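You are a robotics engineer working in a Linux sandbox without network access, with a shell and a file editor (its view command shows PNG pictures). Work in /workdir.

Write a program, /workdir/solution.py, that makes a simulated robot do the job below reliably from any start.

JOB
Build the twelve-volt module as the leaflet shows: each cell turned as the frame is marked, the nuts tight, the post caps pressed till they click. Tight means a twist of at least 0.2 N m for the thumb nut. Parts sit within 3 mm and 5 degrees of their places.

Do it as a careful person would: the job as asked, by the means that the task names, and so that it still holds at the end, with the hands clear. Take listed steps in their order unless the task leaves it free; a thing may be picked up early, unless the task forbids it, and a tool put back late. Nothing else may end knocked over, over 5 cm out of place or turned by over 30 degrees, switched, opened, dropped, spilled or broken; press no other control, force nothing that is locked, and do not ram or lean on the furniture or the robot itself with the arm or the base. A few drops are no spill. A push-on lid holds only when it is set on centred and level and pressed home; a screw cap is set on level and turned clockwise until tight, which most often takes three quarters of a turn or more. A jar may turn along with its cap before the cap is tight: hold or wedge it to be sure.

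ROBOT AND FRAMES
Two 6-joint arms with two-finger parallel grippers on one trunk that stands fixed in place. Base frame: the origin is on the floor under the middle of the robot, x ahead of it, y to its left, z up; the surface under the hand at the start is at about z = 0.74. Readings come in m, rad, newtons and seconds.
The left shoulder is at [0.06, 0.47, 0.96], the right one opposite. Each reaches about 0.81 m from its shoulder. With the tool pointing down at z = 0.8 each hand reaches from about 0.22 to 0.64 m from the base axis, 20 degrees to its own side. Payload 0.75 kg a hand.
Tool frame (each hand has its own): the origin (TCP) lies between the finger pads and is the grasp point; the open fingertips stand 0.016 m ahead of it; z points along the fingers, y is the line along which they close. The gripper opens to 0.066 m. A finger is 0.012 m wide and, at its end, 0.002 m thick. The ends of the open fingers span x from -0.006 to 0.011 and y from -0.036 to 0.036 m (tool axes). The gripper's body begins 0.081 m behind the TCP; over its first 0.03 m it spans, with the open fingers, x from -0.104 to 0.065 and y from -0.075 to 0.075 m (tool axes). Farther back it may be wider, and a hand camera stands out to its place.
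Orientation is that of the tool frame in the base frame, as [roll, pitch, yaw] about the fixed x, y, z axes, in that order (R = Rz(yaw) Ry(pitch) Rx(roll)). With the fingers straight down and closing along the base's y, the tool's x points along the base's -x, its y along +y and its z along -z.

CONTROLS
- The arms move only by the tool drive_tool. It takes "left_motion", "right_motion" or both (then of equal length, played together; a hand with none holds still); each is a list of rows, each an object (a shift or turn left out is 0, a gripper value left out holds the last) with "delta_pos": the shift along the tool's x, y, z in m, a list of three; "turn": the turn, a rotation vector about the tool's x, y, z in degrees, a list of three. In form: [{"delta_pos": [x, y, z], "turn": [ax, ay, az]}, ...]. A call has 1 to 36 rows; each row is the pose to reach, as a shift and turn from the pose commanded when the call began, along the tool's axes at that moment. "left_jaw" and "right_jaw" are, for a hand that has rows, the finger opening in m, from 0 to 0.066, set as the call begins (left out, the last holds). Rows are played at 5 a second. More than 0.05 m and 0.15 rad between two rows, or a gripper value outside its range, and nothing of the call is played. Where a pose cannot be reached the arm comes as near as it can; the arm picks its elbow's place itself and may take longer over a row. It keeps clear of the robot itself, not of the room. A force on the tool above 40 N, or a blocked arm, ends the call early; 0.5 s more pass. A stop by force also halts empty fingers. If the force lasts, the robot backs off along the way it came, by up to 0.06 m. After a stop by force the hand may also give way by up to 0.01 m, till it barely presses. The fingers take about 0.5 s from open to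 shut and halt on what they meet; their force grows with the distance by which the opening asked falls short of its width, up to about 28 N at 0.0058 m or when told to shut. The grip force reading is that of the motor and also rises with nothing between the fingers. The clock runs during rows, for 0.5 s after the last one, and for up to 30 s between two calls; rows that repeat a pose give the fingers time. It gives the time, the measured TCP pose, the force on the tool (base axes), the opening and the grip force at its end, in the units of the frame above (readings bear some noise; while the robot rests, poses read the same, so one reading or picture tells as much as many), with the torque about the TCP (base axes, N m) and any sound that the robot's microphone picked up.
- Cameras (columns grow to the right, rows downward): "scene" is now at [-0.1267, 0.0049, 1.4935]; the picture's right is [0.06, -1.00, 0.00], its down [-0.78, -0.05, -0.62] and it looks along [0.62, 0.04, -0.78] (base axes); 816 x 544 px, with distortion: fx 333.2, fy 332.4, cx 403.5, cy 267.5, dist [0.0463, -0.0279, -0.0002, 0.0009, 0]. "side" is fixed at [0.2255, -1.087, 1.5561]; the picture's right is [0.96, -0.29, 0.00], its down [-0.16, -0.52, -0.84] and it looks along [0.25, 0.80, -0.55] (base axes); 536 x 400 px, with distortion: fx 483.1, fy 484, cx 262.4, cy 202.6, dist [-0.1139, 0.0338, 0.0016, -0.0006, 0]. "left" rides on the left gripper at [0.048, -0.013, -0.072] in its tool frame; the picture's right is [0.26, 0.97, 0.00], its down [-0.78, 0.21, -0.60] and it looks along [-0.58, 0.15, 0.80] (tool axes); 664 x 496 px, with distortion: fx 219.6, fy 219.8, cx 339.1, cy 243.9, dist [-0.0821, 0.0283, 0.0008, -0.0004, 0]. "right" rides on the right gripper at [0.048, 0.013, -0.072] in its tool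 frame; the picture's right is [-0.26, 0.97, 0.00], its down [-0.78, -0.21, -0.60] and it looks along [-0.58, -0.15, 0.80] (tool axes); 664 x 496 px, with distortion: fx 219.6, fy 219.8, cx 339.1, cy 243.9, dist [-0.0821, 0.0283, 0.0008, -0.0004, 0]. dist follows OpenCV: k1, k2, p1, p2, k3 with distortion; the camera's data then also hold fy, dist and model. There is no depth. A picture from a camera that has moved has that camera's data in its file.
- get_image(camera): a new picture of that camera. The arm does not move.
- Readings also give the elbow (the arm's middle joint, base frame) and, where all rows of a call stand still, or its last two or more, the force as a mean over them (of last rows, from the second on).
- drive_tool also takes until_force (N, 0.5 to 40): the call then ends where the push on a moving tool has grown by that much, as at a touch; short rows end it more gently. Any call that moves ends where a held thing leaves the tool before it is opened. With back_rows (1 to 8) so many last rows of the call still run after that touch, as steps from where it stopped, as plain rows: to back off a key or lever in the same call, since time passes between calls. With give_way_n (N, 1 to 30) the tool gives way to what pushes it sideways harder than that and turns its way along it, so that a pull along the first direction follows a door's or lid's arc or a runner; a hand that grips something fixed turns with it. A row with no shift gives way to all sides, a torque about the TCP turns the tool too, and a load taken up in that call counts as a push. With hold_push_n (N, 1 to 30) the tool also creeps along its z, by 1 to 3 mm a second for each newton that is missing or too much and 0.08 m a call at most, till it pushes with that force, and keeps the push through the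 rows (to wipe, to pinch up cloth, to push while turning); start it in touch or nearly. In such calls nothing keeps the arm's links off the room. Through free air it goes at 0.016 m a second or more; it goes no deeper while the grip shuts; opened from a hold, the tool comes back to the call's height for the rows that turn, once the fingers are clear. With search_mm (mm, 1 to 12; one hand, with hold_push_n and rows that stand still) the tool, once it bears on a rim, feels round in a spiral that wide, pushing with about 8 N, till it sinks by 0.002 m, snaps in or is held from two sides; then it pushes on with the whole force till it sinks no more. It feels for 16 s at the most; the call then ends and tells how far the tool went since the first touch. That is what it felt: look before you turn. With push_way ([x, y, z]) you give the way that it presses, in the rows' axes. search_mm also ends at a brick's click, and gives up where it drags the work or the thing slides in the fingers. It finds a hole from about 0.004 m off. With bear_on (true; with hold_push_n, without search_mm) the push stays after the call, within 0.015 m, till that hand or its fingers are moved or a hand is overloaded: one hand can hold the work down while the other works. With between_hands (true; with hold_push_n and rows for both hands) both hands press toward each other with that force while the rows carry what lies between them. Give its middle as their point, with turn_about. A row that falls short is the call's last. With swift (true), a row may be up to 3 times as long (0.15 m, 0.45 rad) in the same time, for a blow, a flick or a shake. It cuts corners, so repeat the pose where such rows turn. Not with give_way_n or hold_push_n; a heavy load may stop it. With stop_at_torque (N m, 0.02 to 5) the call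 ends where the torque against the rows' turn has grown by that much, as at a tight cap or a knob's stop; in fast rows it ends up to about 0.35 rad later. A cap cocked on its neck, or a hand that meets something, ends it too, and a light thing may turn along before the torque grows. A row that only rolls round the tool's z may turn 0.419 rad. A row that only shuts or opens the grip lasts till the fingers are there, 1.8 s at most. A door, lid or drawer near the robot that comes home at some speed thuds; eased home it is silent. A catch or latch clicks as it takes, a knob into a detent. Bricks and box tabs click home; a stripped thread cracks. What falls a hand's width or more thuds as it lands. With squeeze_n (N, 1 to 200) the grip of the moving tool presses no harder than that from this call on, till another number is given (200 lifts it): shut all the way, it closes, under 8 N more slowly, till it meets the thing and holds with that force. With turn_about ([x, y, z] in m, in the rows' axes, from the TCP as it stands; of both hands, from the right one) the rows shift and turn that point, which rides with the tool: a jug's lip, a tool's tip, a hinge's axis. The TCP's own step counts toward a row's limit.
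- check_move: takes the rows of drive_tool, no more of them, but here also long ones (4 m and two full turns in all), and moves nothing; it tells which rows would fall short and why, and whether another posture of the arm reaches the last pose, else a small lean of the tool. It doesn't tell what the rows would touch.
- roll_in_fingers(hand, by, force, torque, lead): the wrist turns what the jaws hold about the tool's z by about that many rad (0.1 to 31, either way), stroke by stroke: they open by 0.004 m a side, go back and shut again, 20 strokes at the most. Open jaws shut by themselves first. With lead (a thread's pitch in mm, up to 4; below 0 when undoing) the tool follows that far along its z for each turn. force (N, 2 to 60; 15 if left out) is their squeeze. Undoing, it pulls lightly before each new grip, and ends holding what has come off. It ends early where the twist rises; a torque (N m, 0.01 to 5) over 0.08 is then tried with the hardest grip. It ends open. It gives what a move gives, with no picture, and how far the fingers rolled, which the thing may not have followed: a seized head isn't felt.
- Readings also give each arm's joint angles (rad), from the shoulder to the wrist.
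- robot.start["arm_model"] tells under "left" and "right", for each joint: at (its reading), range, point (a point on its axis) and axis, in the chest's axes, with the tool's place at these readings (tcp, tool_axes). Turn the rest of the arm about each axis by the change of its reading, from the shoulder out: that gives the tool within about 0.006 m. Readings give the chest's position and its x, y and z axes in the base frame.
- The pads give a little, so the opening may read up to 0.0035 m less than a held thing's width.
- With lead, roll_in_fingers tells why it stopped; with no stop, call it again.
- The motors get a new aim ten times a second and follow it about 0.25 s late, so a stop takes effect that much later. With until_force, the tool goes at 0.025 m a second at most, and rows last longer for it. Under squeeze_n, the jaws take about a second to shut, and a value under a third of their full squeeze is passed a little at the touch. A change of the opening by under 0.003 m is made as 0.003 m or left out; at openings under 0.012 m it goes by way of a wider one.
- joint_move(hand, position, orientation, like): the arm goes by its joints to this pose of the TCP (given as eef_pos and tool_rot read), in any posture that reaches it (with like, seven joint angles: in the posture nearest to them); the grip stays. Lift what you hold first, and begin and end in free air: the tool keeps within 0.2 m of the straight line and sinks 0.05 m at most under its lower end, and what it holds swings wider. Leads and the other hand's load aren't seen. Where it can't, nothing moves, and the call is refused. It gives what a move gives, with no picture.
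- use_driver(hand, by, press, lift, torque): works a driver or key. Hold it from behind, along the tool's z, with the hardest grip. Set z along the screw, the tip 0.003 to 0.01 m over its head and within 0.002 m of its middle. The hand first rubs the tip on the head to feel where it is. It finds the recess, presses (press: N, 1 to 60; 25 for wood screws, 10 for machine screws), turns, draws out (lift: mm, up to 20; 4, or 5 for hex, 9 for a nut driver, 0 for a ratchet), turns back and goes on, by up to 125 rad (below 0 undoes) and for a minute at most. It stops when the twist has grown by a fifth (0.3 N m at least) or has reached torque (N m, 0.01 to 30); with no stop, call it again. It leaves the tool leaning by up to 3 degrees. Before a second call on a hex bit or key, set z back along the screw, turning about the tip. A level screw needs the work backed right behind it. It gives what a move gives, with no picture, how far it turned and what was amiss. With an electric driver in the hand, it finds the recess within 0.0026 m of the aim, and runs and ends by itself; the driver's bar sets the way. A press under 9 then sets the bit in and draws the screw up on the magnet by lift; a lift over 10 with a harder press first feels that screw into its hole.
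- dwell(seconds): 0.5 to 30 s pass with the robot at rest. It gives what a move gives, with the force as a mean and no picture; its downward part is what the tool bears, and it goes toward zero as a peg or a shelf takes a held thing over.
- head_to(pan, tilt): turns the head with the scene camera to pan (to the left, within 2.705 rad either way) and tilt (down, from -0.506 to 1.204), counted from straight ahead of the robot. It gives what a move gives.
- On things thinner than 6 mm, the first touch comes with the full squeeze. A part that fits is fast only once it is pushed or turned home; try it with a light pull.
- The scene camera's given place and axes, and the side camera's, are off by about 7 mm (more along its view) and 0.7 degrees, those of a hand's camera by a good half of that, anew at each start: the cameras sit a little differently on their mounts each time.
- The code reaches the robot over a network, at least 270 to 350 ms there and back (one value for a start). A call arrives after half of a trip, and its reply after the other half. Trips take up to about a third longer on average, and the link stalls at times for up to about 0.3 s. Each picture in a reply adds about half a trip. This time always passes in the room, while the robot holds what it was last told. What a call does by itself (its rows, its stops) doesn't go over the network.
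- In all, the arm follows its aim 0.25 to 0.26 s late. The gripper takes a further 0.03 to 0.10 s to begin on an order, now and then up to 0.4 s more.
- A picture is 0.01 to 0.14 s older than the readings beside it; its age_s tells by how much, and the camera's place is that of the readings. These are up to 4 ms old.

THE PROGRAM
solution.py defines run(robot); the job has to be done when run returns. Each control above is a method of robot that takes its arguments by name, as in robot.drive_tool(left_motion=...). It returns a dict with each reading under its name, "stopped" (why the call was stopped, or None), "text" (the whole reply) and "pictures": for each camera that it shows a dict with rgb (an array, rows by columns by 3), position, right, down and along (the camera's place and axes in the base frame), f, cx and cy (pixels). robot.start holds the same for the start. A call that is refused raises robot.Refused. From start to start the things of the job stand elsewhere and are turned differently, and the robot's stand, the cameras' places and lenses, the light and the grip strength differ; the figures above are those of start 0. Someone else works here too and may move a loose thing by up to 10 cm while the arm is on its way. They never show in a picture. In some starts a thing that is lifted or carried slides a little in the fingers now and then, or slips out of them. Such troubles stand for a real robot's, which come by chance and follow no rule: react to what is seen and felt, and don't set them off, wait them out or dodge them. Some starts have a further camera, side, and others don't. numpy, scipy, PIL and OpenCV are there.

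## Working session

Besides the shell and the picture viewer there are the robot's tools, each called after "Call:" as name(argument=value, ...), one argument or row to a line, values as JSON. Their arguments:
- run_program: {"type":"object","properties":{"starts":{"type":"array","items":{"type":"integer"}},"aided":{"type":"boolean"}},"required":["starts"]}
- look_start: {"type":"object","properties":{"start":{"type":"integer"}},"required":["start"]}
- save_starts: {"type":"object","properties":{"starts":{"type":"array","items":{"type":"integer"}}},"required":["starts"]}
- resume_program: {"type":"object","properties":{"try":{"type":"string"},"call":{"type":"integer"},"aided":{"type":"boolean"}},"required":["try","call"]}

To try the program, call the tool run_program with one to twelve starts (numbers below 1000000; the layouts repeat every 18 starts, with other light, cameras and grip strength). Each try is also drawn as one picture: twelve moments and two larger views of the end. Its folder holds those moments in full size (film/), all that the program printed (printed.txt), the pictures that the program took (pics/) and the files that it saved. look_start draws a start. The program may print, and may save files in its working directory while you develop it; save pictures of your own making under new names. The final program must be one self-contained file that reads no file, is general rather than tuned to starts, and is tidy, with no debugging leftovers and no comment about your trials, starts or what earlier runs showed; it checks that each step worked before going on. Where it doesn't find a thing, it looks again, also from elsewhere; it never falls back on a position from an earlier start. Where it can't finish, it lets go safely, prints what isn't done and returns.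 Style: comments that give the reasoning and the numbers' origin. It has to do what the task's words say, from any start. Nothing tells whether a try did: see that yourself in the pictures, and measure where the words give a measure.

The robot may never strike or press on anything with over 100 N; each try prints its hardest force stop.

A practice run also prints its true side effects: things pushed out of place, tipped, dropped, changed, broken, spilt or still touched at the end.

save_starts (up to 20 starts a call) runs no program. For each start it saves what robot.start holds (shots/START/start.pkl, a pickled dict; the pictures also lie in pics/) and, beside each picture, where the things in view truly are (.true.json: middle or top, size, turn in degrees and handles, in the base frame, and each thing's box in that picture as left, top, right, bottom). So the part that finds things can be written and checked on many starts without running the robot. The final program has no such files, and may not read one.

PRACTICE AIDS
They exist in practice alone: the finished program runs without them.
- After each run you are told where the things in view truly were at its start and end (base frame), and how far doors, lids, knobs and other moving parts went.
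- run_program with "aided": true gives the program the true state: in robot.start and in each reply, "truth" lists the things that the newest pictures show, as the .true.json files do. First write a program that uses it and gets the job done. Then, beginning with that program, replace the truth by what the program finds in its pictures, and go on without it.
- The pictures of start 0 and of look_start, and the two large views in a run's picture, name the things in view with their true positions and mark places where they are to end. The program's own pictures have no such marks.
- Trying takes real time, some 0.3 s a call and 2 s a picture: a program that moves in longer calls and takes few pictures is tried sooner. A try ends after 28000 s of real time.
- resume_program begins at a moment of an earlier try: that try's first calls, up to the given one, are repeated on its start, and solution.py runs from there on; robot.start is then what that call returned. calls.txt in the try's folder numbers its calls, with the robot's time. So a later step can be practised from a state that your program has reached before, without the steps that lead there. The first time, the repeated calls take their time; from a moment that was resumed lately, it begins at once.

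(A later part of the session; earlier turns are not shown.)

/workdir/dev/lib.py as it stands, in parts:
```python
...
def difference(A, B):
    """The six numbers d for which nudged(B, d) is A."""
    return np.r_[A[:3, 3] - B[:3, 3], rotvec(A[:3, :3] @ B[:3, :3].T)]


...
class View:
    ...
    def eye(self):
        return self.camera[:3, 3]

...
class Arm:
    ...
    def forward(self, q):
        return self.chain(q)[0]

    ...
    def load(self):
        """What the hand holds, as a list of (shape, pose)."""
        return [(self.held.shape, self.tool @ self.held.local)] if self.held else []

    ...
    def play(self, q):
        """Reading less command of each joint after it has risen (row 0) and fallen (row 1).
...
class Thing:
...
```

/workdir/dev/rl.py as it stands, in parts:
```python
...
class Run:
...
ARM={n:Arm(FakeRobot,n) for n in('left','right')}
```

```bash
cd /workdir; cat src/c_view.py; cat dev/devtools.py dev/main1.py dev/full.py dev/mk.py dev/sl.sh; ls runs
```

```text
# ------------------------------------------------------------------ pictures

class View:
    """One picture, with the pose of its camera in whatever frame the caller works in."""

    def __init__(self, picture, camera=None):
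        self.rgb = np.asarray(picture['rgb'])
        self.size = np.array(self.rgb.shape[1::-1])
        self.focal = np.array([picture['f'], picture.get('fy', picture['f'])])
        self.centre = np.array([picture['cx'], picture['cy']])
        self.dist = np.array(picture.get('dist', np.zeros(5)), float)
        self.camera = told_pose(picture) if camera is None else camera
        self.colour = cv2.GaussianBlur(opponent(self.rgb), (0, 0), 0.6)
        self.hidden = np.zeros(self.rgb.shape[:2], np.uint8)
        self.codes = None

    @property
    def eye(self):
        return self.camera[:3, 3]

    def distort(self, xy):
        k1, k2, p1, p2, k3 = self.dist
        x, y = xy[..., 0], xy[..., 1]
        r = x * x + y * y
        g = 1 + r * (k1 + r * (k2 + r * k3))
        return np.stack([x * g + 2 * p1 * x * y + p2 * (r + 2 * x * x),
                         y * g + p1 * (r + 2 * y * y) + 2 * p2 * x * y], -1)

    def project(self, points):
        c = apply(inv(self.camera), points)
        xy = c[..., :2] / np.maximum(c[..., 2:], 1e-4)
        # The lens model holds only within the picture; farther out it goes on straight.
        excess = np.maximum(norm(xy)[..., None] / 2.2, 1)
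        return self.distort(xy / excess) * np.minimum(excess, 20) * self.focal + self.centre

    def rays(self, uv):
        want = (np.asarray(uv, float) - self.centre) / self.focal
        xy = want.copy()
        for _ in range(10):
            xy += 0.8 * (want - self.distort(xy))
        d = np.concatenate([xy, np.ones_like(xy[..., :1])], -1) @ self.camera[:3, :3].T
        return d / norm(d)[..., None]

    def on_plane(self, uv, z):
        d = self.rays(uv)
        return self.eye + d * ((z - self.eye[2]) / d[..., 2])[..., None]

    def shows(self, uv):
        """Which of these pixels lie in the picture and beside the fingers."""
        k = np.clip(np.round(uv), 0, self.size - 1).astype(int)
        inside = ((uv > 2) & (uv < self.size - 3)).all(-1)
        return inside & (self.hidden[k[..., 1], k[..., 0]] == 0)

    def hide_fingers(self, tool, width, margin=2):
        """Marks the pixels that the fingers cover, with a margin in pixels."""
        self.hidden[:] = 0
        for side, corners in itertools.product((-1, 1), FINGER):
            c = apply(inv(self.camera) @ tool, (corners + [0, width / 2, 0]) * [1, side, 1])
            c[:, 2] = np.maximum(c[:, 2], 2 * MM)
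            rim = c[ConvexHull(c[:, :2] / c[:, 2:]).vertices]
            rim = np.linspace(rim, np.roll(rim, -1, 0), 12, axis=1).reshape(-1, 3)
            uv = self.project(apply(self.camera, rim))
            cv2.fillPoly(self.hidden, [np.int32(np.round(uv))], 1)
        self.hidden = cv2.dilate(self.hidden, np.ones((2 * margin + 1,) * 2, np.uint8))

    def sample(self, uv):
        uv = np.float32(uv)
        return cv2.remap(self.colour, uv[..., 0], uv[..., 1], cv2.INTER_LINEAR,
                         borderMode=cv2.BORDER_REPLICATE)


def told_pose(picture):
    axes = np.c_[picture['right'], picture['down'], picture['along']]
    return pose(Rotation.from_matrix(axes).as_matrix(), picture['position'])


def cast(bodies, eye, rays, floor='mat'):
    """Nearest hit among (shape, pose) pairs: distance, material, expected colour and index."""
    reach, which = np.full(len(rays), np.inf), np.full(len(rays), -1)
    material, level = np.full(len(rays), MATERIAL[floor]), np.ones(len(rays))
    for k, (shape, T) in enumerate(bodies):
        t, m, z = shape.cast(apply(inv(T), eye), rays @ T[:3, :3])
        hit = t < reach
        reach[hit], material[hit], level[hit], which[hit] = t[hit], m[hit], z[hit], k
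    level = np.where(level > 0.55, level, 0)[:, None]     # a steep face is lit like an upright one
    return reach, material, PALETTE[material, 0] * level + PALETTE[material, 1] * (1 - level), which


class Fit:
    """A fitted pose with its 6 x 6 covariance, and how well the picture bears it out."""

    def __init__(self, T, covariance=np.eye(6), support=0.0, count=0):
        self.T, self.covariance, self.support, self.count = T, covariance, support, count


HALF_PROFILE = 4            # pixels to either side of an edge that are compared


def edge_profiles(view, own, others, floor):
    """The visible edge points of the bodies own, and the colour steps expected across each."""
    points, tangents = [], []
    for shape, T in own:
        p, t = shape.outline(apply(inv(T), view.eye))
        points.append(apply(T, p))
        tangents.append(t @ T[:3, :3].T)
    points, tangents = np.concatenate(points), np.concatenate(tangents)
    uv = view.project(points)
    run = view.project(points + MM * tangents) - uv
    across = run[:, ::-1] * [1, -1] / (norm(run)[:, None] + 1e-9)
    distance = norm(points - view.eye)
    # An edge that is seen nearly end on keeps fewer of its points.
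    share = norm(run) / (MM * view.focal[0] / distance)
    keep = 1.4 * share > np.arange(1, len(uv) + 1) * 0.618 % 1
    keep &= view.shows(uv + 3 * across) & view.shows(uv - 3 * across)
    first = cast(own + others, view.eye, (points - view.eye) / distance[:, None])[0]
    keep &= first > distance - 0.8 * MM
    points, uv, across = points[keep], uv[keep], across[keep]
    steps = np.arange(-HALF_PROFILE, HALF_PROFILE) + .5
    rays = view.rays(uv[:, None] + steps[:, None] * across[:, None]).reshape(-1, 3)
    colour = cast(own + others, view.eye, rays, floor)[2].reshape(len(uv), len(steps), 3)
    keep = norm(colour[:, HALF_PROFILE] - colour[:, HALF_PROFILE - 1]) > 18
    # Shadow and glare change how bright one side is against the other, so three ratios are tried.
    light = np.array([1, 1 / 1.5, 1.5])[:, None, None, None] ** np.sign(steps)[:, None]
    # Spread each step as the lens does, and trust the edge itself more than its neighbours.
    k = np.arange(1 - HALF_PROFILE, HALF_PROFILE)
    spread = np.exp(-.5 * (k[:, None] - k) ** 2) * np.exp(-.5 * (k / 2.5) ** 2)
    slopes = spread @ np.diff(light * colour[keep], axis=2)
    slopes /= np.sqrt((slopes ** 2).sum((2, 3), keepdims=True))
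    return points[keep], uv[keep], across[keep], slopes


def edge_matches(view, uv, across, slopes, span):
    """For each edge point, strength and likeness of the picture's step at shifts up to span."""
    steps = np.arange(-HALF_PROFILE - span, HALF_PROFILE + span) + .5
    seen = np.diff(view.sample(uv[:, None] + steps[:, None] * across[:, None]), axis=1)
    windows = np.lib.stride_tricks.sliding_window_view(seen, slopes.shape[2], axis=1)
    strength = np.einsum('nsck,hnkc,h->hns', windows, slopes, [1, .85, .85]).max(0)
    # The 6 is the level of the cameras' grain: fainter steps count for little.
    likeness = strength / np.sqrt((windows ** 2).sum((2, 3)) + 6 ** 2)
    free = view.shows(uv[:, None] + np.arange(-span, span + 1)[:, None] * across[:, None])
    return strength, np.where(free, likeness, 0)


def jostle(view, T, parts, radius, swing, others=(), floor='mat'):
    """The pose on a grid of shifts and turns round T whose edges the picture shows best."""
    own = [(shape, T @ local) for shape, local in parts]
    points, _, across, slopes = edge_profiles(view, own, list(others), floor)
    if len(points) < 8:
        return T
    some = slice(0, None, len(points) // 120 + 1)
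    arm, across, step = points[some] - T[:3, 3], across[some], slopes[0, some, HALF_PROFILE - 1]
    pixel = norm(points - view.eye).mean() / view.focal[0]
    fine = max(pixel, radius / 7)
    ticks = fine * np.arange(-int(radius / fine), int(radius / fine) + 1)
    shifts = np.array([(x, y, 0) for x in ticks for y in ticks])
    turns = np.linspace(-swing, swing, 2 * int(swing * norm(arm[:, :2]).max() / fine) + 1)
    turns, half = turns - turns.mean(), max(1.2, 0.8 * fine / pixel) * across
    scores = []
    for turn in turns:
        uv = view.project(T[:3, 3] + shifts[:, None] + arm @ rot_z(turn).T)
        seen = view.sample(uv + half) - view.sample(uv - half)
        likeness = (seen * step).sum(2) / norm(step) / np.hypot(norm(seen), 20)
        scores.append((np.clip(likeness, 0, 1) ** 2 * view.shows(uv)).sum(1))
    turn, shift = np.unravel_index(np.argmax(scores), np.shape(scores))
    return nudged(T, np.r_[shifts[shift], 0, 0, turns[turn]])


def refine(view, T, parts, spread, others=(), floor='mat', spans=(6, 3, 2), prior=None):
    """Fits the pose T of parts [(shape, pose on T)] to the edges in the picture.

    spread holds the standard deviations of the prior pose (T unless given), in the order of
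    difference(), or is its covariance. others are bodies that hide them or lie behind them.
    """
    prior = T if prior is None else prior
    spread = np.asarray(spread, float)
    belief = np.linalg.inv(spread) if spread.ndim == 2 else np.diag(spread ** -2)
    fit = Fit(T, np.linalg.inv(belief))
    for span in spans:
        own = [(shape, T @ local) for shape, local in parts]
        points, uv, across, slopes = edge_profiles(view, own, list(others), floor)
        if len(points) < 8:
            return Fit(T, np.linalg.inv(belief))
        strength, likeness = edge_matches(view, uv, across, slopes, span + 1)
        # Every peak along the search line is a candidate for the edge.
        before, here, after = strength[:, :-2], strength[:, 1:-1], strength[:, 2:]
        merit = np.where((here >= before) & (here > after), np.clip(likeness[:, 1:-1], 0, 1) ** 3, 0)
        curve = np.minimum(before - 2 * here + after, -1e-6)
        places = np.arange(-span, span + 1) + np.clip((before - after) / (2 * curve), -.5, .5)
        arm = points - T[:3, 3]
        moves = [np.tile(a, (len(arm), 1)) for a in np.eye(3)] + [np.cross(a, arm) for a in np.eye(3)]
        J = np.stack([((view.project(points + 1e-5 * m) - uv) * across).sum(1) for m in moves], 1) / 1e-5
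        off, step = difference(T, prior), np.zeros(6)
        # Neighbouring points share their errors, so all together count as some 40 of 0.5 px.
        worth = min(1, 40 / len(points)) / 0.5 ** 2
        for width in np.geomspace(max(span / 1.5, 1), max(span / 5, .7), 6):
            share = merit * np.exp(-.5 * ((places - (J @ step)[:, None]) / width) ** 2)
            total = share.sum(1)
            weight = total / (total + 0.08)
            aim = (share * places).sum(1) / (total + 1e-9)
            known = worth * (J.T * weight) @ J + belief
            step = np.linalg.solve(known, worth * (J.T * weight) @ aim - belief @ off)
        T = nudged(T, step)
        close = (merit * (np.abs(places - (J @ step)[:, None]) < 1.3)).max(1) > 0.5 ** 3
        fit = Fit(T, np.linalg.inv(known), close.mean(), len(points))
        fit.debug = (uv + across * (J @ step)[:, None], close, uv + across * aim[:, None], points, across, weight)
    return fit


# ---- development harness (prepended in dev builds only)
import pickle, time, os, sys, traceback
import numpy as np
np.set_printoptions(precision=2, suppress=True, linewidth=200)
LOG, CALLS, CLOCK, REPLIES = [], [0], [0.0], []
SAY = [None]
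def say(*a):
    line = '[%3d %6.1f] ' % (CALLS[0], CLOCK[0]) + ' '.join(('%.3f' % x if isinstance(x, float) else str(x)) for x in a)
    if SAY[0]: SAY[0].write(line + '\n'); SAY[0].flush()
    else: print(line)
class Spy:
    """Wraps the robot: counts calls, records replies."""
    def __init__(self, robot):
        self._robot, self.start, self.Refused = robot, robot.start, robot.Refused
        self.truth = robot.start.get('truth'); self.cpu = time.process_time()
    def __getattr__(self, name):
        if name.startswith('_'): raise AttributeError(name)
        f = getattr(self._robot, name)
        def call(**kw):
            think = time.process_time() - self.cpu
            r = f(**kw); CALLS[0] += 1; CLOCK[0] = r.get('time', CLOCK[0])
            slim = {k: v for k, v in r.items() if k not in ('pictures',)}
            slim['pictures'] = {c: {k: v for k, v in p.items() if k != 'rgb'} for c, p in (r.get('pictures') or {}).items()}
            REPLIES.append(dict(call=CALLS[0], name=name, kw=kw, reply=slim, think=think))
            if r.get('truth') and name == 'get_image': self.truth = r['truth']
            if r.get('stopped'): say('STOPPED', name, r['stopped'])
            extra = [l for l in r['text'].split('\n') if name != 'get_image' and not l.startswith(('time:', 'left_', 'right_', 'chest', 'head pan', 'left joints', 'right joints', 'truth', 'stops so far'))]
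            if extra: say('TEXT', name, ' | '.join(extra)[:700])
            self.cpu = time.process_time()
            return r
        return call
    def __getstate__(self): return {}
def dump():
    pickle.dump(dict(log=LOG, replies=REPLIES), open('log.pkl', 'wb'))
def names(bodies):
    n={id(s):k for k,s in SHAPES.items()}
    return [(n[id(s)],T) for s,T in bodies]
def snapshot(job):
    th=job.things()+[a.held for a in job.arms if a.held]
    ix=lambda t: None if t is None else th.index(t)
    return dict(things=[dict(t.__dict__) for t in th], frame=ix(job.frame), tray=ix(job.tray), loose=[ix(t) for t in job.loose], fitted=[ix(t) for t in job.fitted],
        job={k:v for k,v in job.__dict__.items() if k not in('robot','left','right','arms','frame','tray','loose','fitted')},
        arms=[({k:(v.__dict__ if k=='grasp' and v else v) for k,v in a.__dict__.items() if k not in('robot','held')},ix(a.held)) for a in job.arms], call=CALLS[0])
def restore(robot,d):
    job=Job.__new__(Job); job.robot=robot; job.__dict__.update(d['job']); th=[]
    for t in d['things']: x=Thing.__new__(Thing); x.__dict__.update(t); th.append(x); x.__dict__.setdefault('floor','tray' if x.kind=='nut' and x.place[1]<-.03 else 'mat')
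    g=lambda i: None if i is None else th[i]
    job.frame,job.tray,job.loose,job.fitted=g(d['frame']),g(d['tray']),[g(i) for i in d['loose']],[g(i) for i in d['fitted']]; arms=[]
    for a,h in d['arms']: x=Arm.__new__(Arm); x.__dict__.update(a); x.robot=robot; x.held=g(h); x.__dict__.setdefault('clicks',0); x.__dict__.setdefault('grasp',None); arms.append(x)
    for x in arms:
        if x.grasp: g=Grasp.__new__(Grasp); g.__dict__.update(x.grasp); x.grasp=g
    job.left,job.right=job.arms=tuple(arms); CALLS[0]=d['call']
    return job
def checkpoint(job,tag):
    if not SAY[0]: return
    pickle.dump(snapshot(job),open('ck_%d.pkl'%CALLS[0],'wb')); say('CHECKPOINT',tag,len(job.fitted))
def truth_now(job,kinds=None):
    return [(t['name'][:9],t['centre'],t['yaw'],t['tilt']) for t in job.robot.truth or [] if not kinds or any(k in t['name'] for k in kinds)]
RESUME=None
def harness(robot,body):
    import base64,zlib
    SAY[0]=open('say.txt','w'); spy=Spy(robot)
    try:
        job=restore(spy,pickle.loads(zlib.decompress(base64.b64decode(RESUME)))) if RESUME else Job(spy)
        if RESUME and 'left_eef_pos' in robot.start:
            for a in job.arms: a.note(robot.start)
        body(job); print('ended well at',CLOCK[0],CALLS[0])
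    except BaseException as e:
        say(traceback.format_exc()); print('FAILED',repr(e)[:200],CLOCK[0],CALLS[0])
    dump()
def run(robot): harness(robot,Job.build)
"""mk.py RUN CKCALL body.py [aimcall]: dev solution that resumes from a checkpoint (embedded)."""
import sys,pickle,base64,subprocess,zlib
run,ck,body=sys.argv[1:4]
d=pickle.load(open(f'/workdir/runs/{run}/ck_{ck}.pkl','rb'))
if len(sys.argv)>4:
    c=int(sys.argv[4]); L=pickle.load(open(f'/workdir/runs/{run}/log.pkl','rb'))['log']
    for k,n in enumerate(('left','right')):
        f=[l for l in L if l['what']=='follow' and l['arm']==n and l['call']<=c]
        if f: d['arms'][k][0]['aim']=f[-1]['aim']
    d['call']=c
open('/tmp/ck.py','w').write('\nRESUME=%r\n'%base64.b64encode(zlib.compress(pickle.dumps(d))).decode())
subprocess.run(['python3','/workdir/build.py','dev','/workdir/dev/main1.py','/tmp/ck.py',body])
#!/bin/bash
# sl.sh RUN a b : say lines between calls
awk -v a=$2 -v b=$3 '{c=substr($0,2,4)+0; if ($0 ~ /^\[/ && c>=a && c<=b) print}' /workdir/runs/$1/say.txt | grep -v "seen\|brass\|CHECKPOINT\|TEXT.*stopped" | cut -c1-${4:-170}
002_start0
003_start0
004_start0
005_start0
006_start0
007_start1
007_start13
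007_start2
007_start3
007_start5
007_start8
008_start0
008_start1
008_start3
008_start5
009_start0
009_start1
009_start5
010_start5
011_start0
011_start1
011_start3
011_start5
012_start5
013_start5
014_start0
015_start0
015_start1
015_start3
015_start5
016_start0
017_start0
018_start0
019_start0
020_start0
021_start0
022_start0
023_start1
023_start10
023_start11
023_start12
023_start2
023_start3
023_start4
023_start5
023_start6
023_start7
023_start8
023_start9
```

```bash
cd /workdir; cat dev/ev.py dev/tr.py dev/rl.py dev/v2.py dev/v3.py dev/ed.py dev/t7.py; cd dev; python3 ev.py 023 | cut -c1-200 | head -150
```

```text
"""ev.py RUNPREFIX : notable events per start"""
import sys,glob,re
for d in sorted(glob.glob(f'/workdir/runs/{sys.argv[1]}*'),key=lambda d:(d.split('_start')[0],int(d.split('start')[-1]))):
    L=open(d+'/say.txt').read().split('\n'); out=[]; ctx=''
    for l in L:
        m=re.match(r'\[ *(\d+) +[\d.]+\] +(.*)',l)
        if not m: continue
        c,t=m.groups()
        if t.startswith(('take','carry','draw ','drag')): ctx=re.sub(r' *[\[\d].*','',t)
        if t.startswith('STOPPED') and 'torque grew' not in t and 'it sank' not in t: out.append(f'{c} {ctx}: '+re.sub(r'STOPPED drive_tool stopped in |\(the readings.*|; the commanded.*','',t))
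        elif t.startswith('SETBACK'): out.append(f'{c} {ctx}: {t[8:110]}')
        elif t.startswith('searched'): out.append(f'{c} {ctx[5:]} {t[:13]}')
        elif t.startswith('TEXT') and 'heard' in t and 'snap' not in t: out.append(f'{c} {ctx}: '+re.search(r'heard: [^|]*',t).group(0))
        elif t.startswith('NOTE'): out.append(f'{c} {t[5:120]}')
    print(d.split('/')[-1],'|',' | '.join(out),'|',open(d+'/printed.txt').read().strip().split('\n')[-1][:80] if len(sys.argv)>2 else '')
"""tr.py RUN a b [kinds..] : truth between calls"""
import sys,pickle,numpy as np
np.set_printoptions(precision=0,suppress=True,linewidth=200)
d=pickle.load(open(f'/workdir/runs/{sys.argv[1]}/log.pkl','rb')); a,b=int(sys.argv[2]),int(sys.argv[3]); last=None
for r in d['replies']:
    if a<=r['call']<=b and r['name']=='get_image':
        t=[f"{t['name'][:7]} {(np.array(t['centre'])*1e3).astype(int).tolist()} y{t['yaw']:.0f} t{t['tilt']}" for t in r['reply'].get('truth') or [] if any(k in t['name'] for k in sys.argv[4:])]
        new=[x for x in t if last is None or x not in last]; last=t+(last or [])[:20]
        if new: print(r['call'],r['kw']['camera'],'; '.join(new))
from util import *; import pickle,os
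from lib import *
np.set_printoptions(precision=1,suppress=True,linewidth=200)
class Run:
    def __init__(s,name):
        s.dir=f'/workdir/runs/{name}'; d=pickle.load(open(s.dir+'/log.pkl','rb')); s.log=d['log']; s.rep={r['call']:r for r in d['replies']}
        calls=[c for c,r in s.rep.items() if r['name']=='get_image']; fs=sorted(f for f in glob.glob(s.dir+'/pics/*.png') if not os.path.basename(f).startswith('000'))
        fs.sort(key=lambda f:int(os.path.basename(f).split('_')[0])); s.files=dict(zip(calls[::-1],fs[::-1])); s.looks={l['call']:l for l in s.log if l['what'] in('look','scene')}
    def view(s,call):
        l=s.looks[call]; v=View(load(s.files[call]),l['camera'])
        if 'tool' in l: v.hide_fingers(l['tool'],l['width'])
        return v
    def fits(s,call): return [l for l in s.log if l['what']=='fit' and l['call']==call]
    def truth(s,call): return s.rep[call]['reply'].get('truth') or []
class FakeRobot: start=pickle.load(open('/workdir/shots/0/start.pkl','rb'))
ARM={n:Arm(FakeRobot,n) for n in('left','right')}
from rl import *; from viz import *
import sys
def B(l): return [(SHAPES[k],T) for k,T in l]
ims=[]
for a in sys.argv[2:]:
    n,c,*o=a.split(':'); r=Run(n); c=int(c); v=r.view(c); fs=[]
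    for f in r.fits(c):
        if o and o[0] not in f['kind']: continue
        T=f['T'] if f['support']>.5 else f['prior']
        g=refine(v,T,B(f['parts']),[.003,.003,.002,.01,.01,.03],B(f['others']),f['floor'],spans=(8,4,2)); fs.append(g); print(a,f['kind'],'%.2f %.2f'%(f['support'],g.support),g.count)
    ims.append(overlay(v,fs,s=int(sys.argv[1].split('x')[1]),pad=25))
cv2.imwrite('/tmp/v.png',tile(ims,int(sys.argv[1].split('x')[0])))
"""v3.py COLSxSIZE run:call[:kind]... : overlay of the logged fit itself"""
from rl import *; from viz import *
import sys
def B(l): return [(SHAPES[k],T) for k,T in l]
ims=[]
for a in sys.argv[2:]:
    n,c,*o=a.split(':'); r=Run(n); c=int(c); v=r.view(c); fs=[]
    for f in r.fits(c):
        if o and o[0] not in f['kind']: continue
        g=refine(v,f['T'],B(f['parts']),[1e-6]*6,B(f['others']),f['floor'],spans=(2,)); fs.append(g); print(a,f['kind'],'%.2f %.2f'%(f['support'],g.support),g.count)
    ims.append(overlay(v,fs,s=int(sys.argv[1].split('x')[1]),pad=25))
cv2.imwrite('/tmp/v.png',tile(ims,int(sys.argv[1].split('x')[0])))
def sub(f,a,b):
    f='/workdir/'+f; s=open(f).read(); assert s.count(a)==1,(f,a,s.count(a)); open(f,'w').write(s.replace(a,b))
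def between(f,a,b,new):
    f='/workdir/'+f; s=open(f).read(); assert s.count(a)==1,(f,a,s.count(a)); i=s.index(a); j=s.index(b,i) if b else len(s); open(f,'w').write(s[:i]+new+s[j:])
from t6 import *
import lib,sys
out=[]
lib.say=lambda *a: None
class Dry(Job):
    def take(s,arm,thing,grasp,fine=False): s.loose.remove(thing); arm.held=thing; thing.local=inv(grasp.local); out.append('%s%d:%s'%(arm.name[0],pitch(grasp)+.5,thing.kind[:5]))
    def set_down(s,arm,spot,grasp): t=arm.held; arm.held=None; t.T=spot; s.loose.append(t); out[-1]+='>(%d,%d)'%tuple(spot[:2,3]*100+.5)
    def draw(s,arm,thing,grasp,way): out.append('%s%d:%s(%d,%d)~(%d,%d)'%(arm.name[0],pitch(grasp)+.5,thing.kind[:5],*thing.place[:2]*100+.5,*way[-1][:2,3]*100+.5)); thing.T=way[-1]
    def drag(s,arm,grasp,way): s.set_frame(way[-1]); out.append('DRAG%s%d(%d,%d)'%(arm.name[0],pitch(grasp)+.5,*way[-1][:2,3]*100+.5))
if __name__=='__main__':
  for s in map(int,sys.argv[1:]) if sys.argv[1:] else range(18):
    b=world(s,Dry); t0=time.time(); out.clear()
    b.area=np.array([[-1,0,.29 if s%2 else .25],[1,0,-.95],[0,1,-.62],[0,-1,-.7]])
    try:
        for kind,seat in STEPS:
            b.slide_frame(); b.fetch(kind); t=b.left.held; b.left.held=None; t.local=seat; t.T=b.frame.T@seat; b.fitted.append(t); out[-1]='|' if kind in CELLS else ''
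    except Setback as e: out.append('FAIL '+str(e))
    print(s,'%.1fs'%(time.time()-t0),' '.join(o for o in out if o and not('nut' in o or 'link' in o) or 'FAIL' in o),set(o.split('>')[1] for o in out if '>' in o and ('nut' in o or 'link' in o)),flush=True)
023_start1 | 268 take link: row 8 (left hand): the held thing left the tool | 268 take link: Setback('the left arm stopped: stopped in row 8 (left hand): the held thing left the tool; the command | 29
023_start2 | 96 drag right: row 22 (right hand): the force on the tool passed its limit at 40 N  | 126 drag left: Setback('neither hand gets at the red-post cell') | 134 drag left: Setback('neither ha
023_start3 | 56 drag left: Moved('the frame stands elsewhere') | 82 draw red-post cell left: Moved('the red-post cell stands elsewhere') | 84 draw red-post cell left: Moved('the red-post cell stands e
023_start4 | 246 link searched 8.40 | 247 take link: Setback('the link does not go down on its seat') | 283 carry link right: row 7 (right hand): the held thing left the tool | 283 carry link right: S
023_start5 | 35 carry black cap left: Moved('the black cap stands elsewhere') | 
023_start6 | 61 drag right: row 29 (right hand): the force on the tool passed its limit at 40 N  | 428 nut searched 4.97 | 
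023_start7 | 83 carry cell left: row 7 (left hand): the held thing left the tool | 83 carry cell left: Setback('the left arm stopped: stopped in row 7 (left hand): the held thing left the tool; the co
023_start8 | 85 drag right: row 23 (right hand): the force on the tool passed its limit at 40 N  | 122 drag right: row 5 (right hand): the force on the tool passed its limit at 41 N  | 268 black-post 
023_start9 | 62 drag right: row 28 (right hand): the force on the tool passed its limit at 40 N  | 727 nut searched 5.82 | 
023_start10 | 73 drag right: row 23 (right hand): the force on the tool passed its limit at 40 N  | 131 draw cell left: Setback('neither hand gets at the red-post cell') | 189 red-post cell searched 3
023_start11 | 67 carry black cap left: Moved('the black cap stands elsewhere') | 98 drag right: row 26 (right hand): the force on the tool passed its limit at 40 N  | 
023_start12 |  | 
```

View /workdir/start0/pics/000_scene.png

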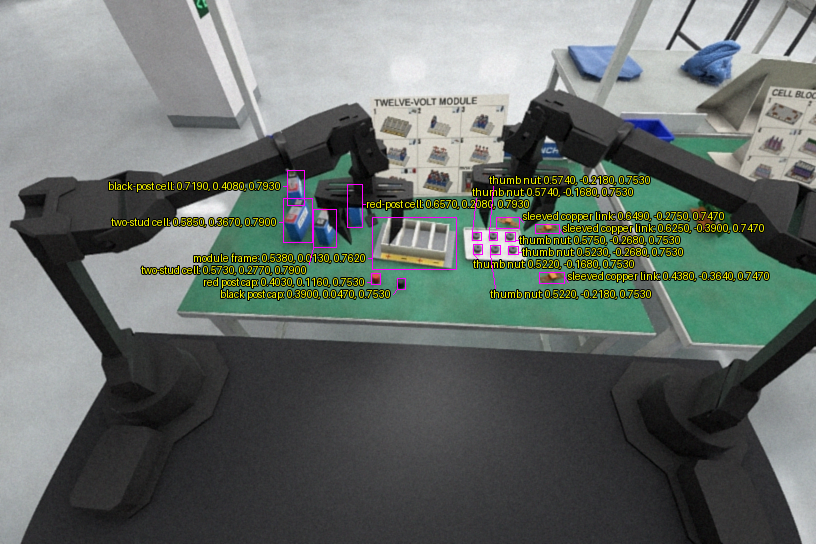

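```bash
cd /workdir/dev; cat ../runs/023_start6/printed.txt | tail -30 | cut -c1-250; ./sl.sh 023_start6 325 470 150 | grep -v "direct\|learn"
```

```text
FAILED Setback('the nut does not come tight') 1179.8 553
[325  647.0]    at grasp nut [ 0.14 -0.89  0.32 -0.15 -0.1   0.05]
[326  648.5]    shut 0.024 32.700
[328  654.7]    held nut 0.968 31 [-0.97  0.29  1.88  0.03  1.47 -0.  ]
[328  654.7]    focus 0.758 149 [-0.23 -0.06 -0.92]
[328  654.7]    line up [ 1.99  0.72 21.13  1.85 -0.05  0.1 ]
[330  657.2]    held nut 0.968 31 [-0.12  0.09  0.3  -0.13  0.25  0.  ]
[330  657.2]    focus 0.772 136 [-0.2  -0.07 -0.85]
[330  657.2]    line up [ 1.21  0.75 -0.71  0.66  0.31 -0.09]
[332  659.6]    held nut 1.000 30 [ 0.22 -0.2  -0.27  0.26  0.1  -0.01]
[332  659.6]    focus 0.775 138 [-0.3  -0.12 -1.08]
[332  659.6]    line up [-0.85  1.55 -0.79  0.04  0.3   0.18]
[334  662.0]    held nut 0.967 30 [-0.13  0.13  0.14 -0.11 -0.08  0.  ]
[334  662.0]    focus 0.769 143 [-0.26 -0.12 -0.93]
[334  662.0]    line up [ 0.23 -0.65  0.51 -0.2  -0.38 -0.13]
[335  664.7]    in 6.005 [2.4, -2.8, 7.1] 0.024
[335  664.7]    found [-0.3   0.36  6.  ]
[336  666.7]    turn 2.795 0.060 0.024 33.100
[338  672.8]    regrip [-0.22 -0.03  1.02]
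[339  677.1]    turn 2.794 0.010 0.024 15.400
[340  681.5]    regrip [-0.41  0.98  0.82]
[341  685.8]    turn 2.790 0.030 0.024 11.700
[342  690.1]    regrip [-0.31  0.78  0.63]
[343  694.4]    turn 2.789 0.060 0.024 18.900
[344  698.6]    regrip [-1.01  0.98  0.92]
[351  711.0]    turn 2.792 0.000 0.024 15.300
[352  713.8]    regrip [-1.46  4.1   4.71]
[357  722.0]    turn 1.462 0.010 0.024 33.200
[358  724.1]    regrip [-1.58  0.39  0.46]
[361  729.2]    turn 1.458 0.080 0.023 32.900
[362  731.3]    regrip [-1.28  1.78 -2.04]
[367  738.7]    turn 1.461 0.090 0.023 32.800
[368  740.7]    regrip [-1.39 -1.34  0.77]
[371  745.9]    turn 1.464 0.040 0.023 33.300
[372  748.1]    regrip [-0.78  0.78 -0.83]
[373  750.6]    turn 1.463 0.040 0.024 33.300
[374  752.6]    regrip [-0.98  0.57 -0.33]
[375  755.2]    turn 1.461 0.100 0.024 32.500
[376  757.4]    regrip [-0.39  0.06 -0.21]
[377  759.8]    turn 1.465 0.010 0.024 33.400
[378  763.0]    regrip [-1.19 -0.34 -0.12]
[379  765.5]    turn 1.464 0.010 0.024 33.300
[380  767.6]    regrip [0.02 0.89 0.28]
[381  770.1]    turn 1.459 0.120 0.024 33.100
[382  772.7]    regrip [-0.79 -0.04  0.39]
[383  775.1]    turn 1.460 0.040 0.024 33.200
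[384  777.3]    regrip [-0.08  0.27  0.49]
[385  779.9]    turn 1.466 0.030 0.023 33.500
[386  782.0]    regrip [0.32 0.68 0.49]
[387  784.8] STOPPED drive_tool stopped in row 7 (left hand): the torque grew by the amount asked; the commanded pose is now the measured one
[387  784.8]    turn 1.383 -0.220 0.023 33.000
[389  788.5]    regrip [-1.09 -0.05  0.5 ]
[391  791.0]    turn 0.287 0.380 0.024 33.100
[391  791.0]    tight 0.040 15
[395  795.4]    focus 0.773 141 [-0.28 -0.22 -1.56]
[395  795.4]    inspect nut 0.698 43 [-0.38 -0.28  1.69 -1.91  1.23  0.01]
[395  795.4] carry nut right 0 [ 570.72 -224.01  743.99] -> [320. -20. 740.]
[403  811.5]    at grasp nut [-0.28 -0.05 -0.07  0.05  0.2  -0.13]
[404  812.9]    shut 0.024 32.500
[406  817.9]    held nut 0.971 34 [-0.2  -0.18  0.3   0.41  0.84 -0.  ]
[407  820.4]    set down nut [-1.04 -1.01 -1.53 -0.48  0.31 -0.11]
[409  823.9] take nut [318.96 -21.01 740.  ]
[419  845.0]    at grasp nut [ 1.92 -2.07  5.01 -0.16 -0.17  0.01]
[420  846.6]    shut 0.024 33.000
[422  852.6]    held nut 0.921 38 [-1.81  0.34  2.06 -0.    1.18  0.  ]
[422  852.6]    focus 0.767 116 [-0.28 -0.04 -1.49]
[422  852.6]    line up [-1.12  0.14 19.38  1.62  0.02  0.57]
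[424  855.0]    held nut 0.895 38 [ 0.18 -0.2  -0.95  0.03 -1.01 -0.  ]
[424  855.0]    focus 0.727 99 [-0.41 -0.24 -1.15]
[424  855.0]    line up [ 1.3   3.4  -0.11 -0.95  0.1  -0.17]
[426  857.3]    held nut 0.974 39 [-0.43  0.21  0.87 -0.12  0.14  0.  ]
[426  857.3]    focus 0.728 103 [-0.34  0.02 -1.09]
[426  857.3]    line up [ 0.08 -0.56  1.31  0.2  -0.33 -0.15]
[427  859.9]    in 10.656 [0.0, 0.1, 17.8] 0.024
[428  877.0] TEXT drive_tool the left tool went since the first touch: [0.0023, 0.0019, -0.0043]
[428  877.0]    searched 4.971
[428  877.0]    found [2.57 1.61 4.99]
[429  879.0]    turn 2.784 0.070 0.024 33.200
[432  886.2]    regrip [0.53 0.97 0.63]
[433  890.3]    turn 2.776 0.080 0.024 14.400
[435  896.8]    regrip [-1.67  4.05 -3.73]
[442  909.7]    turn 2.778 0.030 0.024 13.200
[443  914.4]    regrip [0.51 0.9  2.12]
[447  922.6]    turn 2.775 0.100 0.024 12.600
[448  927.3]    regrip [1.1  0.69 0.35]
[449  931.6]    turn 2.787 0.050 0.024 12.300
[450  934.9]    regrip [-1.52  3.1   5.36]
[457  946.4]    turn 1.386 0.060 0.023 33.100
[458  949.4]    regrip [-0.73  1.61  0.22]
[461  954.4]    turn 1.380 0.150 0.023 33.000
[462  957.1]    regrip [ 0.26  0.57 -0.47]
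[463  959.6]    turn 1.377 0.110 0.023 33.100
[464  962.2]    regrip [-0.03  1.1  -0.19]
[465  965.0]    turn 1.386 0.060 0.023 32.800
[466  968.0]    regrip [-0.33  1.39  0.12]
[467  970.5]    turn 1.379 0.130 0.023 33.200
[468  973.3]    regrip [-0.33  1.39  0.72]
```

```bash
cd /workdir/dev; ./sl.sh 023_start6 470 560 150 | grep -v "direct\|learn" | awk 'NR%3==0' | head -30; cat > fl.py <<'E'
"""fl.py RUN a b : follow logs"""
from rl import *
import sys
r=Run(sys.argv[1]); a,b=map(int,sys.argv[2:4])
for l in r.log:
    if l['what']=='follow' and a<=l['call']<=b:
        A=ARM[l['arm']]; rp=r.rep[l['call']]
        print(l['call'],l['arm'][0],'miss q',(l['q']-l['want'])*1e3,'way',l['way'].astype(int),'q-aim',(l['q']-l['aim'])*1e3,'xyz',difference(A.forward(l['q']),A.forward(l['want']))[:3]*1e3,'adr' if l['adrift'] else '',len(rp['kw'][l['arm']+'_motion']),np.array(rp['reply'][l['arm']+'_force']))
E
python3 fl.py 023_start6 409 420; python3 fl.py 023_start6 433 458; python3 tr.py 023_start6 420 553 thumb sleeved | tail -5
```

```text
[473  983.9]    turn 1.376 0.080 0.023 33.400
[482 1001.1]    regrip [ 0.65 -0.52 -0.57]
[485 1008.7]    turn 1.386 0.080 0.024 33.400
[488 1016.8]    regrip [ 0.06  0.19 -0.37]
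[491 1024.6]    turn 1.384 0.070 0.024 33.300
[494 1032.2]    regrip [ 0.45 -0.32  0.35]
[497 1040.2]    turn 1.382 0.020 0.024 33.300
[500 1047.9]    regrip [0.06 0.19 0.74]
[503 1055.6]    turn 1.391 0.030 0.023 33.000
[506 1063.5]    regrip [-0.23  0.6   0.92]
[509 1071.5]    turn 1.391 0.030 0.024 32.600
[512 1079.9]    regrip [0.06 0.99 1.04]
[515 1087.2]    turn 1.381 0.070 0.023 33.400
[518 1095.6]    regrip [ 0.46 -0.21  1.35]
[521 1104.1]    turn 1.387 0.020 0.023 33.800
[524 1112.5]    regrip [0.26 0.18 1.24]
[527 1120.9]    turn 1.386 0.070 0.024 33.800
[530 1128.8]    regrip [ 0.56 -0.02  1.46]
[533 1136.5]    turn 1.379 0.140 0.024 33.100
[539 1148.4]    regrip [-0.33  1.3   0.71]
[542 1156.9]    turn 1.385 0.060 0.024 33.300
[548 1168.9]    regrip [-0.54  1.4  -1.4 ]
[553 1179.8]    turn 1.381 0.090 0.023 33.100
409 r miss q [-0.6 -3.2  5.1  1.7  1.1  2.9] way [ 0 -1 -1  0  1  0] q-aim [ 3.9 43.2 19.2  0.9 -5.2  2.1] xyz [-0.7 -1.3  0.3]  5 [-1.  -2.4 -5.7]
410 r miss q [ 3.5 -2.6 -6.6  0.9  2.3  5.8] way [-1 -1  1  1  1 -1] q-aim [ 7.4 26.3 -1.7  1.7 -3.8  7.8] xyz [1.  1.9 2.6]  16 [ 7.4  4.5 -0.4]
411 l miss q [  5.6   8.9 -17.3  -1.5   8.8  -7.7] way [-1  1  1  1 -1  1] q-aim [  7.4  19.6 -21.4  -6.   16.6  -9.1] xyz [ 3.4 -0.4  0.1]  26 [ 0.9 -2.   3.1]
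413 l miss q [ 4.6  5.  -9.9 -0.4  6.2 -5.4] way [-1  1  1  1 -1  1] q-aim [  7.4  17.5 -16.9  -5.2  15.7  -8.4] xyz [2.6 0.3 0. ]  4 [ 1.5 -2.2  2.9]
415 l miss q [  0.1  10.7 -17.2   1.9   9.6  -7.8] way [-1  1  1 -1 -1  1] q-aim [  3.9  24.2 -26.1   2.5  20.3 -11.8] xyz [ 1.  -1.1 -1.2]  3 [ 0.8 -0.5  1.7]
416 l miss q [  0.6   9.7 -16.9  -6.3   6.1   0.7] way [ 0 -1  1 -1 -1  1] q-aim [  4.4  61.8 -28.9  -5.4  18.8  -4.9] xyz [ 0.3 -2.4 -0.7]  3 [ 3.4 -5.7 -2.5]
417 l miss q [-0.1  8.9 -1.1 -3.4 -3.8 -0.8] way [ 0 -1  1  1 -1  0] q-aim [  3.7  62.9 -16.1  -8.3  10.1  -6.6] xyz [-0.9  0.2 -4.6]  3 [  7.  -14.3  -3.9]
418 l miss q [ 0.7 -0.7  9.1  0.8 -0.3 -0.6] way [ 0 -1  1  1  1  0] q-aim [ 4.5 55.1 -6.  -4.8 -3.1 -6.3] xyz [-0.8  2.6 -2.1]  3 [  7.1 -12.3  -6. ]
419 l miss q [  0.8  -0.4 -17.2   1.4  13.8   0.1] way [ 0  0 -1  0  0  0] q-aim [ 4.6 55.4 -4.5 -4.3 11.1 -5.7] xyz [ 1.9 -2.1  5. ]  3 [ 1.2  0.  -4.1]
436 l miss q [ 0.4 18.8  3.7  9.3  3.5 -4.6] way [-1 -1  1  1 -1  1] q-aim [  3.8  64.7  -7.4   5.4  15.2 -11.8] xyz [-1.7  3.9 -8.8] adr 3 [ 3.2 -7.4  0. ]
437 l miss q [-0.6 13.5 -1.5  3.7 -0.2  1.2] way [ 0 -1 -1 -1 -1  1] q-aim [ 2.3 59.4  7.4  3.5 11.5 -5.9] xyz [-0.3  0.8 -5.3]  3 [-3.  -1.6 -6.4]
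438 l miss q [-0.4 10.5  0.6  3.4 -5.7 -4.4] way [ 0 -1  1 -1  0 -1] q-aim [  2.5  59.1 -10.4   4.    6.1  -5.1] xyz [ 0.2  0.4 -4.6]  3 [ 5.2 -9.3 -4.3]
439 l miss q [ 0.6  2.   3.5  2.4 -2.8  1.2] way [ 0 -1  0 -1  1  1] q-aim [ 3.6 52.7 -7.6  3.6 -5.3 -5.7] xyz [-0.2  1.1 -1.7]  2 [ 5.5 -7.5 -4.1]
440 l miss q [ 0.8  1.1 -5.9  0.2  8.1  2.3] way [ 0 -1 -1 -1  1 -1] q-aim [ 3.8 52.2  2.8  2.   5.   0.7] xyz [0.5 0.1 1.1]  3 [-4.   0.3 -7.1]
444 l miss q [ 0.5  0.3 -7.5  1.2 10.2 -2.4] way [-1  0  1  1 -1 -1] q-aim [  3.9  30.3 -18.4  -2.7  21.9  -3.6] xyz [ 0.7 -0.   1.9]  3 [-0.5 -2.1  2.8]
445 l miss q [ 0.6 -0.2 -0.8 -0.4 -3.   0.5] way [ 0  0  1 -1 -1  1] q-aim [  3.9  29.9 -13.2   1.4  10.7  -6.1] xyz [ 0.8 -0.4  0.3]  2 [ 1.7 -4.6  3.5]
451 l miss q [-2.7  1.2 -6.   3.5 -5.3 -7.7] way [-1  1 -1  0 -1 -1] q-aim [ 0.8 12.3  1.4  2.9  7.8 -9.4] xyz [ 2.  -2.4  1. ]  3 [-8.3  5.8  1.1]
452 l miss q [ 3.8 -0.5  0.7 -2.7  3.   4.7] way [ 1 -1  1 -1  1  1] q-aim [  0.3  51.1 -11.8  -1.    1.5  -1.9] xyz [0.2 1.4 0. ]  3 [ 6.5 -9.6 -4. ]
453 l miss q [ 3.5 -3.6  4.8 -1.1 -1.3  3.7] way [-1  0  0  1 -1 -1] q-aim [ 6.5 48.  -7.9 -4.8 10.8  0.5] xyz [0.1 1.7 0.3]  3 [ 4.7 -7.4 -2.1]
454 l miss q [-1.8  3.  -2.1  6.6 -2.5 -8.4] way [-1  1 -1  1  1 -1] q-aim [  1.9  14.3   4.1   2.7  -3.3 -10.8] xyz [ 1.  -0.3 -0.8]  3 [-9.5  6.   0.7]
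455 l miss q [ 3.8 -0.8  3.2 -2.9 -0.2  3.8] way [ 1 -1  1 -1  1  1] q-aim [ 1.  50.7 -9.2 -1.8 -1.5 -1.8] xyz [-0.   1.5 -0.5]  3 [  6.8 -10.   -3.2]
422 left sleeved [315, 158, 842] y-88 t0; sleeved [377, 207, 842] y92 t0; sleeved [382, 116, 842] y92 t0; thumb n [375, 231, 846] y-152 t0; thumb n [512, -270, 753] y-96 t0; thumb n [507, -320, 753] y-96 t0; thumb n [376, 186, 885] y-137 t0; thumb n [563, -275, 753] y-96 t0; thumb n [558, -325, 753] y-96 t0
424 left thumb n [378, 189, 865] y-138 t1
426 left thumb n [377, 185, 867] y-138 t1
```

```bash
cd /workdir/dev; cat > fl2.py <<'E'
"""fl2.py RUN a b : residual of play model"""
from rl import *
import sys
r=Run(sys.argv[1]); a,b=map(int,sys.argv[2:4])
for l in r.log:
    if l['what']=='follow' and a<=l['call']<=b and l['arm']=='left':
        A=ARM[l['arm']]; rp=r.rep[l['call']]; A.held=Thing(l['held'],np.eye(4)) if l['held'] else None
        res=(l['q']-l['aim']-np.where(l['way']>0,*A.play(l['q'])))*(l['way']!=0)
        print(l['call'],'res',(res*1e3).round().astype(int),'way',''.join('-0+'[int(w)+1] for w in l['way']),'learnt',(l['learnt'][:,[1,2,4]]*1e3).round().astype(int).tolist(),'q',l['q'][[1,2,4]],'adr' if l['adrift'] else '',len(rp['kw'][l['arm']+'_motion']),'' if l['free'] else 'touch')
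E
python3 fl2.py 023_start6 300 420; python3 - <<'E'
import pickle
d=pickle.load(open('/workdir/runs/023_start6/log.pkl','rb'))
for r in d['replies']:
    if r['call'] in (411,415,416): print(r['kw'].keys(), r['reply']['text'][:900])
E
```

```text
300 res [-3  4 -3  1  7 -7] way --++-- learnt [[4, 1, 2], [5, -8, 2]] q [0.5 1.4 1.2]  3 
302 res [ 0  2  3 -4  0 11] way -+++-- learnt [[4, 0, 2], [5, -8, 3]] q [0.5 1.5 1.1]  5 touch
303 res [ 0 -7 -4  0  8 -2] way 0++0-- learnt [[4, 0, 2], [5, -8, 3]] q [0.5 1.5 1.1]  3 touch
305 res [-6  2  1 -2 -4  3] way ----++ learnt [[4, 0, 2], [5, -8, 3]] q [0.5 1.4 1.2]  5 
307 res [-11   0  -3  -1   5  -9] way +-+-+- learnt [[4, 0, 1], [4, -6, 3]] q [-0.1  2.1  1.2]  13 
320 res [-1  8 -8  0  9  3] way -++0-+ learnt [[4, -1, 2], [3, -6, 3]] q [0.9 1.  1.3]  26 
322 res [-1  8 -7 -5  8 -1] way -+++-- learnt [[4, -2, 2], [3, -6, 4]] q [0.9 1.  1.3]  3 
324 res [-2  3 -6  0 -3 -3] way -+-+-- learnt [[5, -3, 2], [3, -6, 5]] q [1.  1.  1.2]  3 
325 res [ 0  5  0 -2  0  0] way 0+0-+0 learnt [[5, -3, 2], [3, -6, 3]] q [1.  1.  1.2]  2 
327 res [-1  7 -6  3  3 -1] way +-++-+ learnt [[5, -3, 1], [3, -6, 3]] q [0.2 1.8 1.1]  26 
329 res [ -4  12 -14   3  14  -2] way +++--+ learnt [[5, -4, 1], [4, -6, 3]] q [0.3 1.8 1. ]  4 
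331 res [ 0  5 -2 -4  3  1] way 0-+--+ learnt [[6, -6, 1], [4, -6, 5]] q [0.3 1.8 1. ]  3 
333 res [-5  0 -3  2  2 -4] way -0-+-- learnt [[6, -5, 1], [4, -6, 5]] q [0.3 1.9 1. ]  3 
335 res [-1  1  1 -4 -1  0] way +++--0 learnt [[6, -5, 1], [4, -5, 4]] q [0.3 1.9 1. ]  5 touch
345 res [-1  1 -1 -1  1 -4] way -+-++- learnt [[6, -5, 1], [4, -5, 4]] q [0.3 1.9 1. ]  3 
346 res [ 0  2 -3  0  0  5] way -+-00+ learnt [[5, -5, 1], [4, -4, 4]] q [0.3 1.9 1. ]  2 
347 res [1 1 0 0 4 4] way -+00-- learnt [[5, -5, 1], [4, -4, 4]] q [0.3 1.9 1. ]  2 
348 res [1 1 0 0 0 5] way -+000- learnt [[4, -5, 1], [4, -4, 4]] q [0.3 1.9 1. ]  2 
349 res [ 1  3  0  0  0 -1] way -+000- learnt [[3, -5, 1], [4, -4, 4]] q [0.3 1.9 1. ]  2 
353 res [-3  8 -5  0  5 -6] way -+---- learnt [[3, -5, 1], [4, -4, 4]] q [0.3 1.8 1. ]  3 
354 res [ 1  3 -2 -4  0  3] way +-+-0+ learnt [[4, -5, 1], [4, -4, 4]] q [0.3 1.8 1. ]  3 
355 res [ 1  0 -2 -5  4  3] way -0-++- learnt [[4, -4, 1], [4, -4, 4]] q [0.3 1.8 1. ]  3 
359 res [ 0  5 -3 -3  4 -3] way 0+-+-- learnt [[4, -4, 2], [4, -4, 4]] q [0.3 1.8 1. ]  3 
363 res [ 0  0  3 -1 -3 -1] way -0--+- learnt [[4, -4, 2], [4, -4, 4]] q [0.3 1.9 1. ]  2 
364 res [ 0  0  3 -1 -4  0] way 00--+0 learnt [[4, -4, 1], [4, -2, 4]] q [0.3 1.8 1. ]  2 
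365 res [ 0  0 -1  0  1  0] way 00-0+0 learnt [[4, -4, 0], [4, -1, 4]] q [0.3 1.8 1. ]  2 
369 res [-2  4 -1  0 -2  1] way +++0-- learnt [[4, -4, 0], [4, -1, 4]] q [0.3 1.8 1. ]  3 
394 res [  0 -17  -4   0  -4   0] way 0--0+0 learnt [[4, -4, 0], [4, -1, 3]] q [0.2 1.8 1.1] adr 4 
396 res [ -2  -1   5  -4   2 -17] way +-+-+- learnt [[4, -4, 0], [4, -1, 3]] q [-0.1  2.1  1.2]  6 
411 res [  5  13 -19  -3  12  -6] way -+++-+ learnt [[4, -2, 1], [3, -1, 3]] q [0.9 1.  1.3]  26 
413 res [  5  11 -15  -3  11  -5] way -+++-+ learnt [[6, -5, 1], [3, -1, 5]] q [0.9 1.  1.3]  4 
415 res [  1  18 -24   0  16  -9] way -++--+ learnt [[7, -7, 1], [3, -1, 6]] q [1.  1.  1.2]  3 
416 res [  0  13 -27  -8  14  -2] way 0-+--+ learnt [[9, -10, 1], [3, -1, 8]] q [1.  1.  1.2]  3 
417 res [  0  14 -14  -6   5   0] way 0-++-0 learnt [[9, -13, 1], [5, -1, 9]] q [1.  1.  1.2]  3 
418 res [ 0  6 -4 -2  0  0] way 0-+++0 learnt [[9, -13, 1], [7, -1, 8]] q [1.  1.  1.2]  3 
419 res [  0   0 -19   0   0   0] way 00-000 learnt [[9, -11, 0], [7, -1, 8]] q [1.  1.  1.2]  3 
dict_keys(['left_motion', 'left_jaw']) time: 834.2
left_eef_pos: [0.3199, -0.0189, 0.836]
left_tool_rot: [-3.128, -0.021, 2.112]
left_force: [0.9, -2.0, 3.1]
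left_moment: [0.22, 0.08, 0.01]
left_width: 0.0398
left_gripper_force: 0.0
left_joint angles: [1.077, 0.866, 0.0, 0.951, 0.016, 1.346, 0.044]
left_elbow: [0.187, 0.2351, 1.1089]
right_eef_pos: [0.3198, -0.3418, 0.9421]
right_tool_rot: [-3.107, -0.002, -2.691]
right_force: [5.3, 3.2, -1.4]
right_moment: [0.09, -0.1, -0.02]
right_width: 0.0402
right_gripper_force: 0.2
right_joint angles: [0.482, -0.141, 0.0, 2.136, -0.038, 1.15, 0.047]
right_elbow: [0.0751, -0.4621, 1.2649]
left joints allow a turn about the tool's z of: [2.967, -2.967]
chest position: [0.0002, 0.0001, 0.9601]
chest axes: [[1.0, 0.0, 0.0], [0.0, 1.0, 0.0], [0.0, 0.0, 1.0]]
head pan, tilt: [0.0, 0.869]
stops so far: 1, the hardest at 40 N
dict_keys(['left_motion']) time: 838.9
left_eef_pos: [0.3178, -0.0197, 0.7648]
left_tool_rot: [-3.13, -0.03, 2.108]
left_force: [0.8, -0.5, 1.7]
left_moment: [0.31, 0.04, -0.07]
left_width: 0.0398
left_gripper_force: 0.0
left_joint angles: [1.08, 0.976, 0.0, 0.986, 0.016, 1.21, 0.042]
left_elbow: [0.193, 0.221, 1.079]
right_eef_pos: [0.3194, -0.3422, 0.9421]
right_tool_rot: [-3.105, -0.002, -2.693]
right_force: [3.9, 1.9, -1.4]
right_moment: [0.05, -0.04, 0.02]
right_width: 0.0402
right_gripper_force: 0.0
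right_joint angles: [0.482, -0.141, 0.0, 2.138, -0.038, 1.152, 0.047]
right_elbow: [0.0751, -0.4621, 1.2649]
left joints allow a turn about the tool's z of: [2.967, -2.967]
chest position: [0.0002, 0.0001, 0.9601]
chest axes: [[1.0, 0.0, 0.0], [0.0, 1.0, 0.0], [0.0, 0.0, 1.0]]
head pan, tilt: [0.0, 0.869]
stops so far: 1, the hardest at 40 N
dict_keys(['left_motion']) time: 840.4
left_eef_pos: [0.3171, -0.021, 0.7653]
left_tool_rot: [-3.122, -0.026, 2.103]
left_force: [3.4, -5.7, -2.5]
left_moment: [0.07, 0.02, 0.02]
left_width: 0.0398
left_gripper_force: 0.0
left_joint angles: [1.08, 0.976, 0.0, 0.983, 0.023, 1.21, 0.035]
left_elbow: [0.193, 0.221, 1.079]
right_eef_pos: [0.3193, -0.3423, 0.9422]
right_tool_rot: [-3.105, -0.002, -2.693]
right_force: [3.6, 3.1, -1.1]
right_moment: [0.04, -0.08, 0.01]
right_width: 0.0402
right_gripper_force: 0.1
right_joint angles: [0.482, -0.143, 0.0, 2.138, -0.038, 1.152, 0.047]
right_elbow: [0.0741, -0.462, 1.265]
left joints allow a turn about the tool's z of: [2.967, -2.967]
chest position: [0.0002, 0.0001, 0.9601]
chest axes: [[1.0, 0.0, 0.0], [0.0, 1.0, 0.0], [0.0, 0.0, 1.0]]
head pan, tilt: [0.0, 0.869]
stops so far: 1, the hardest at 40 N
```

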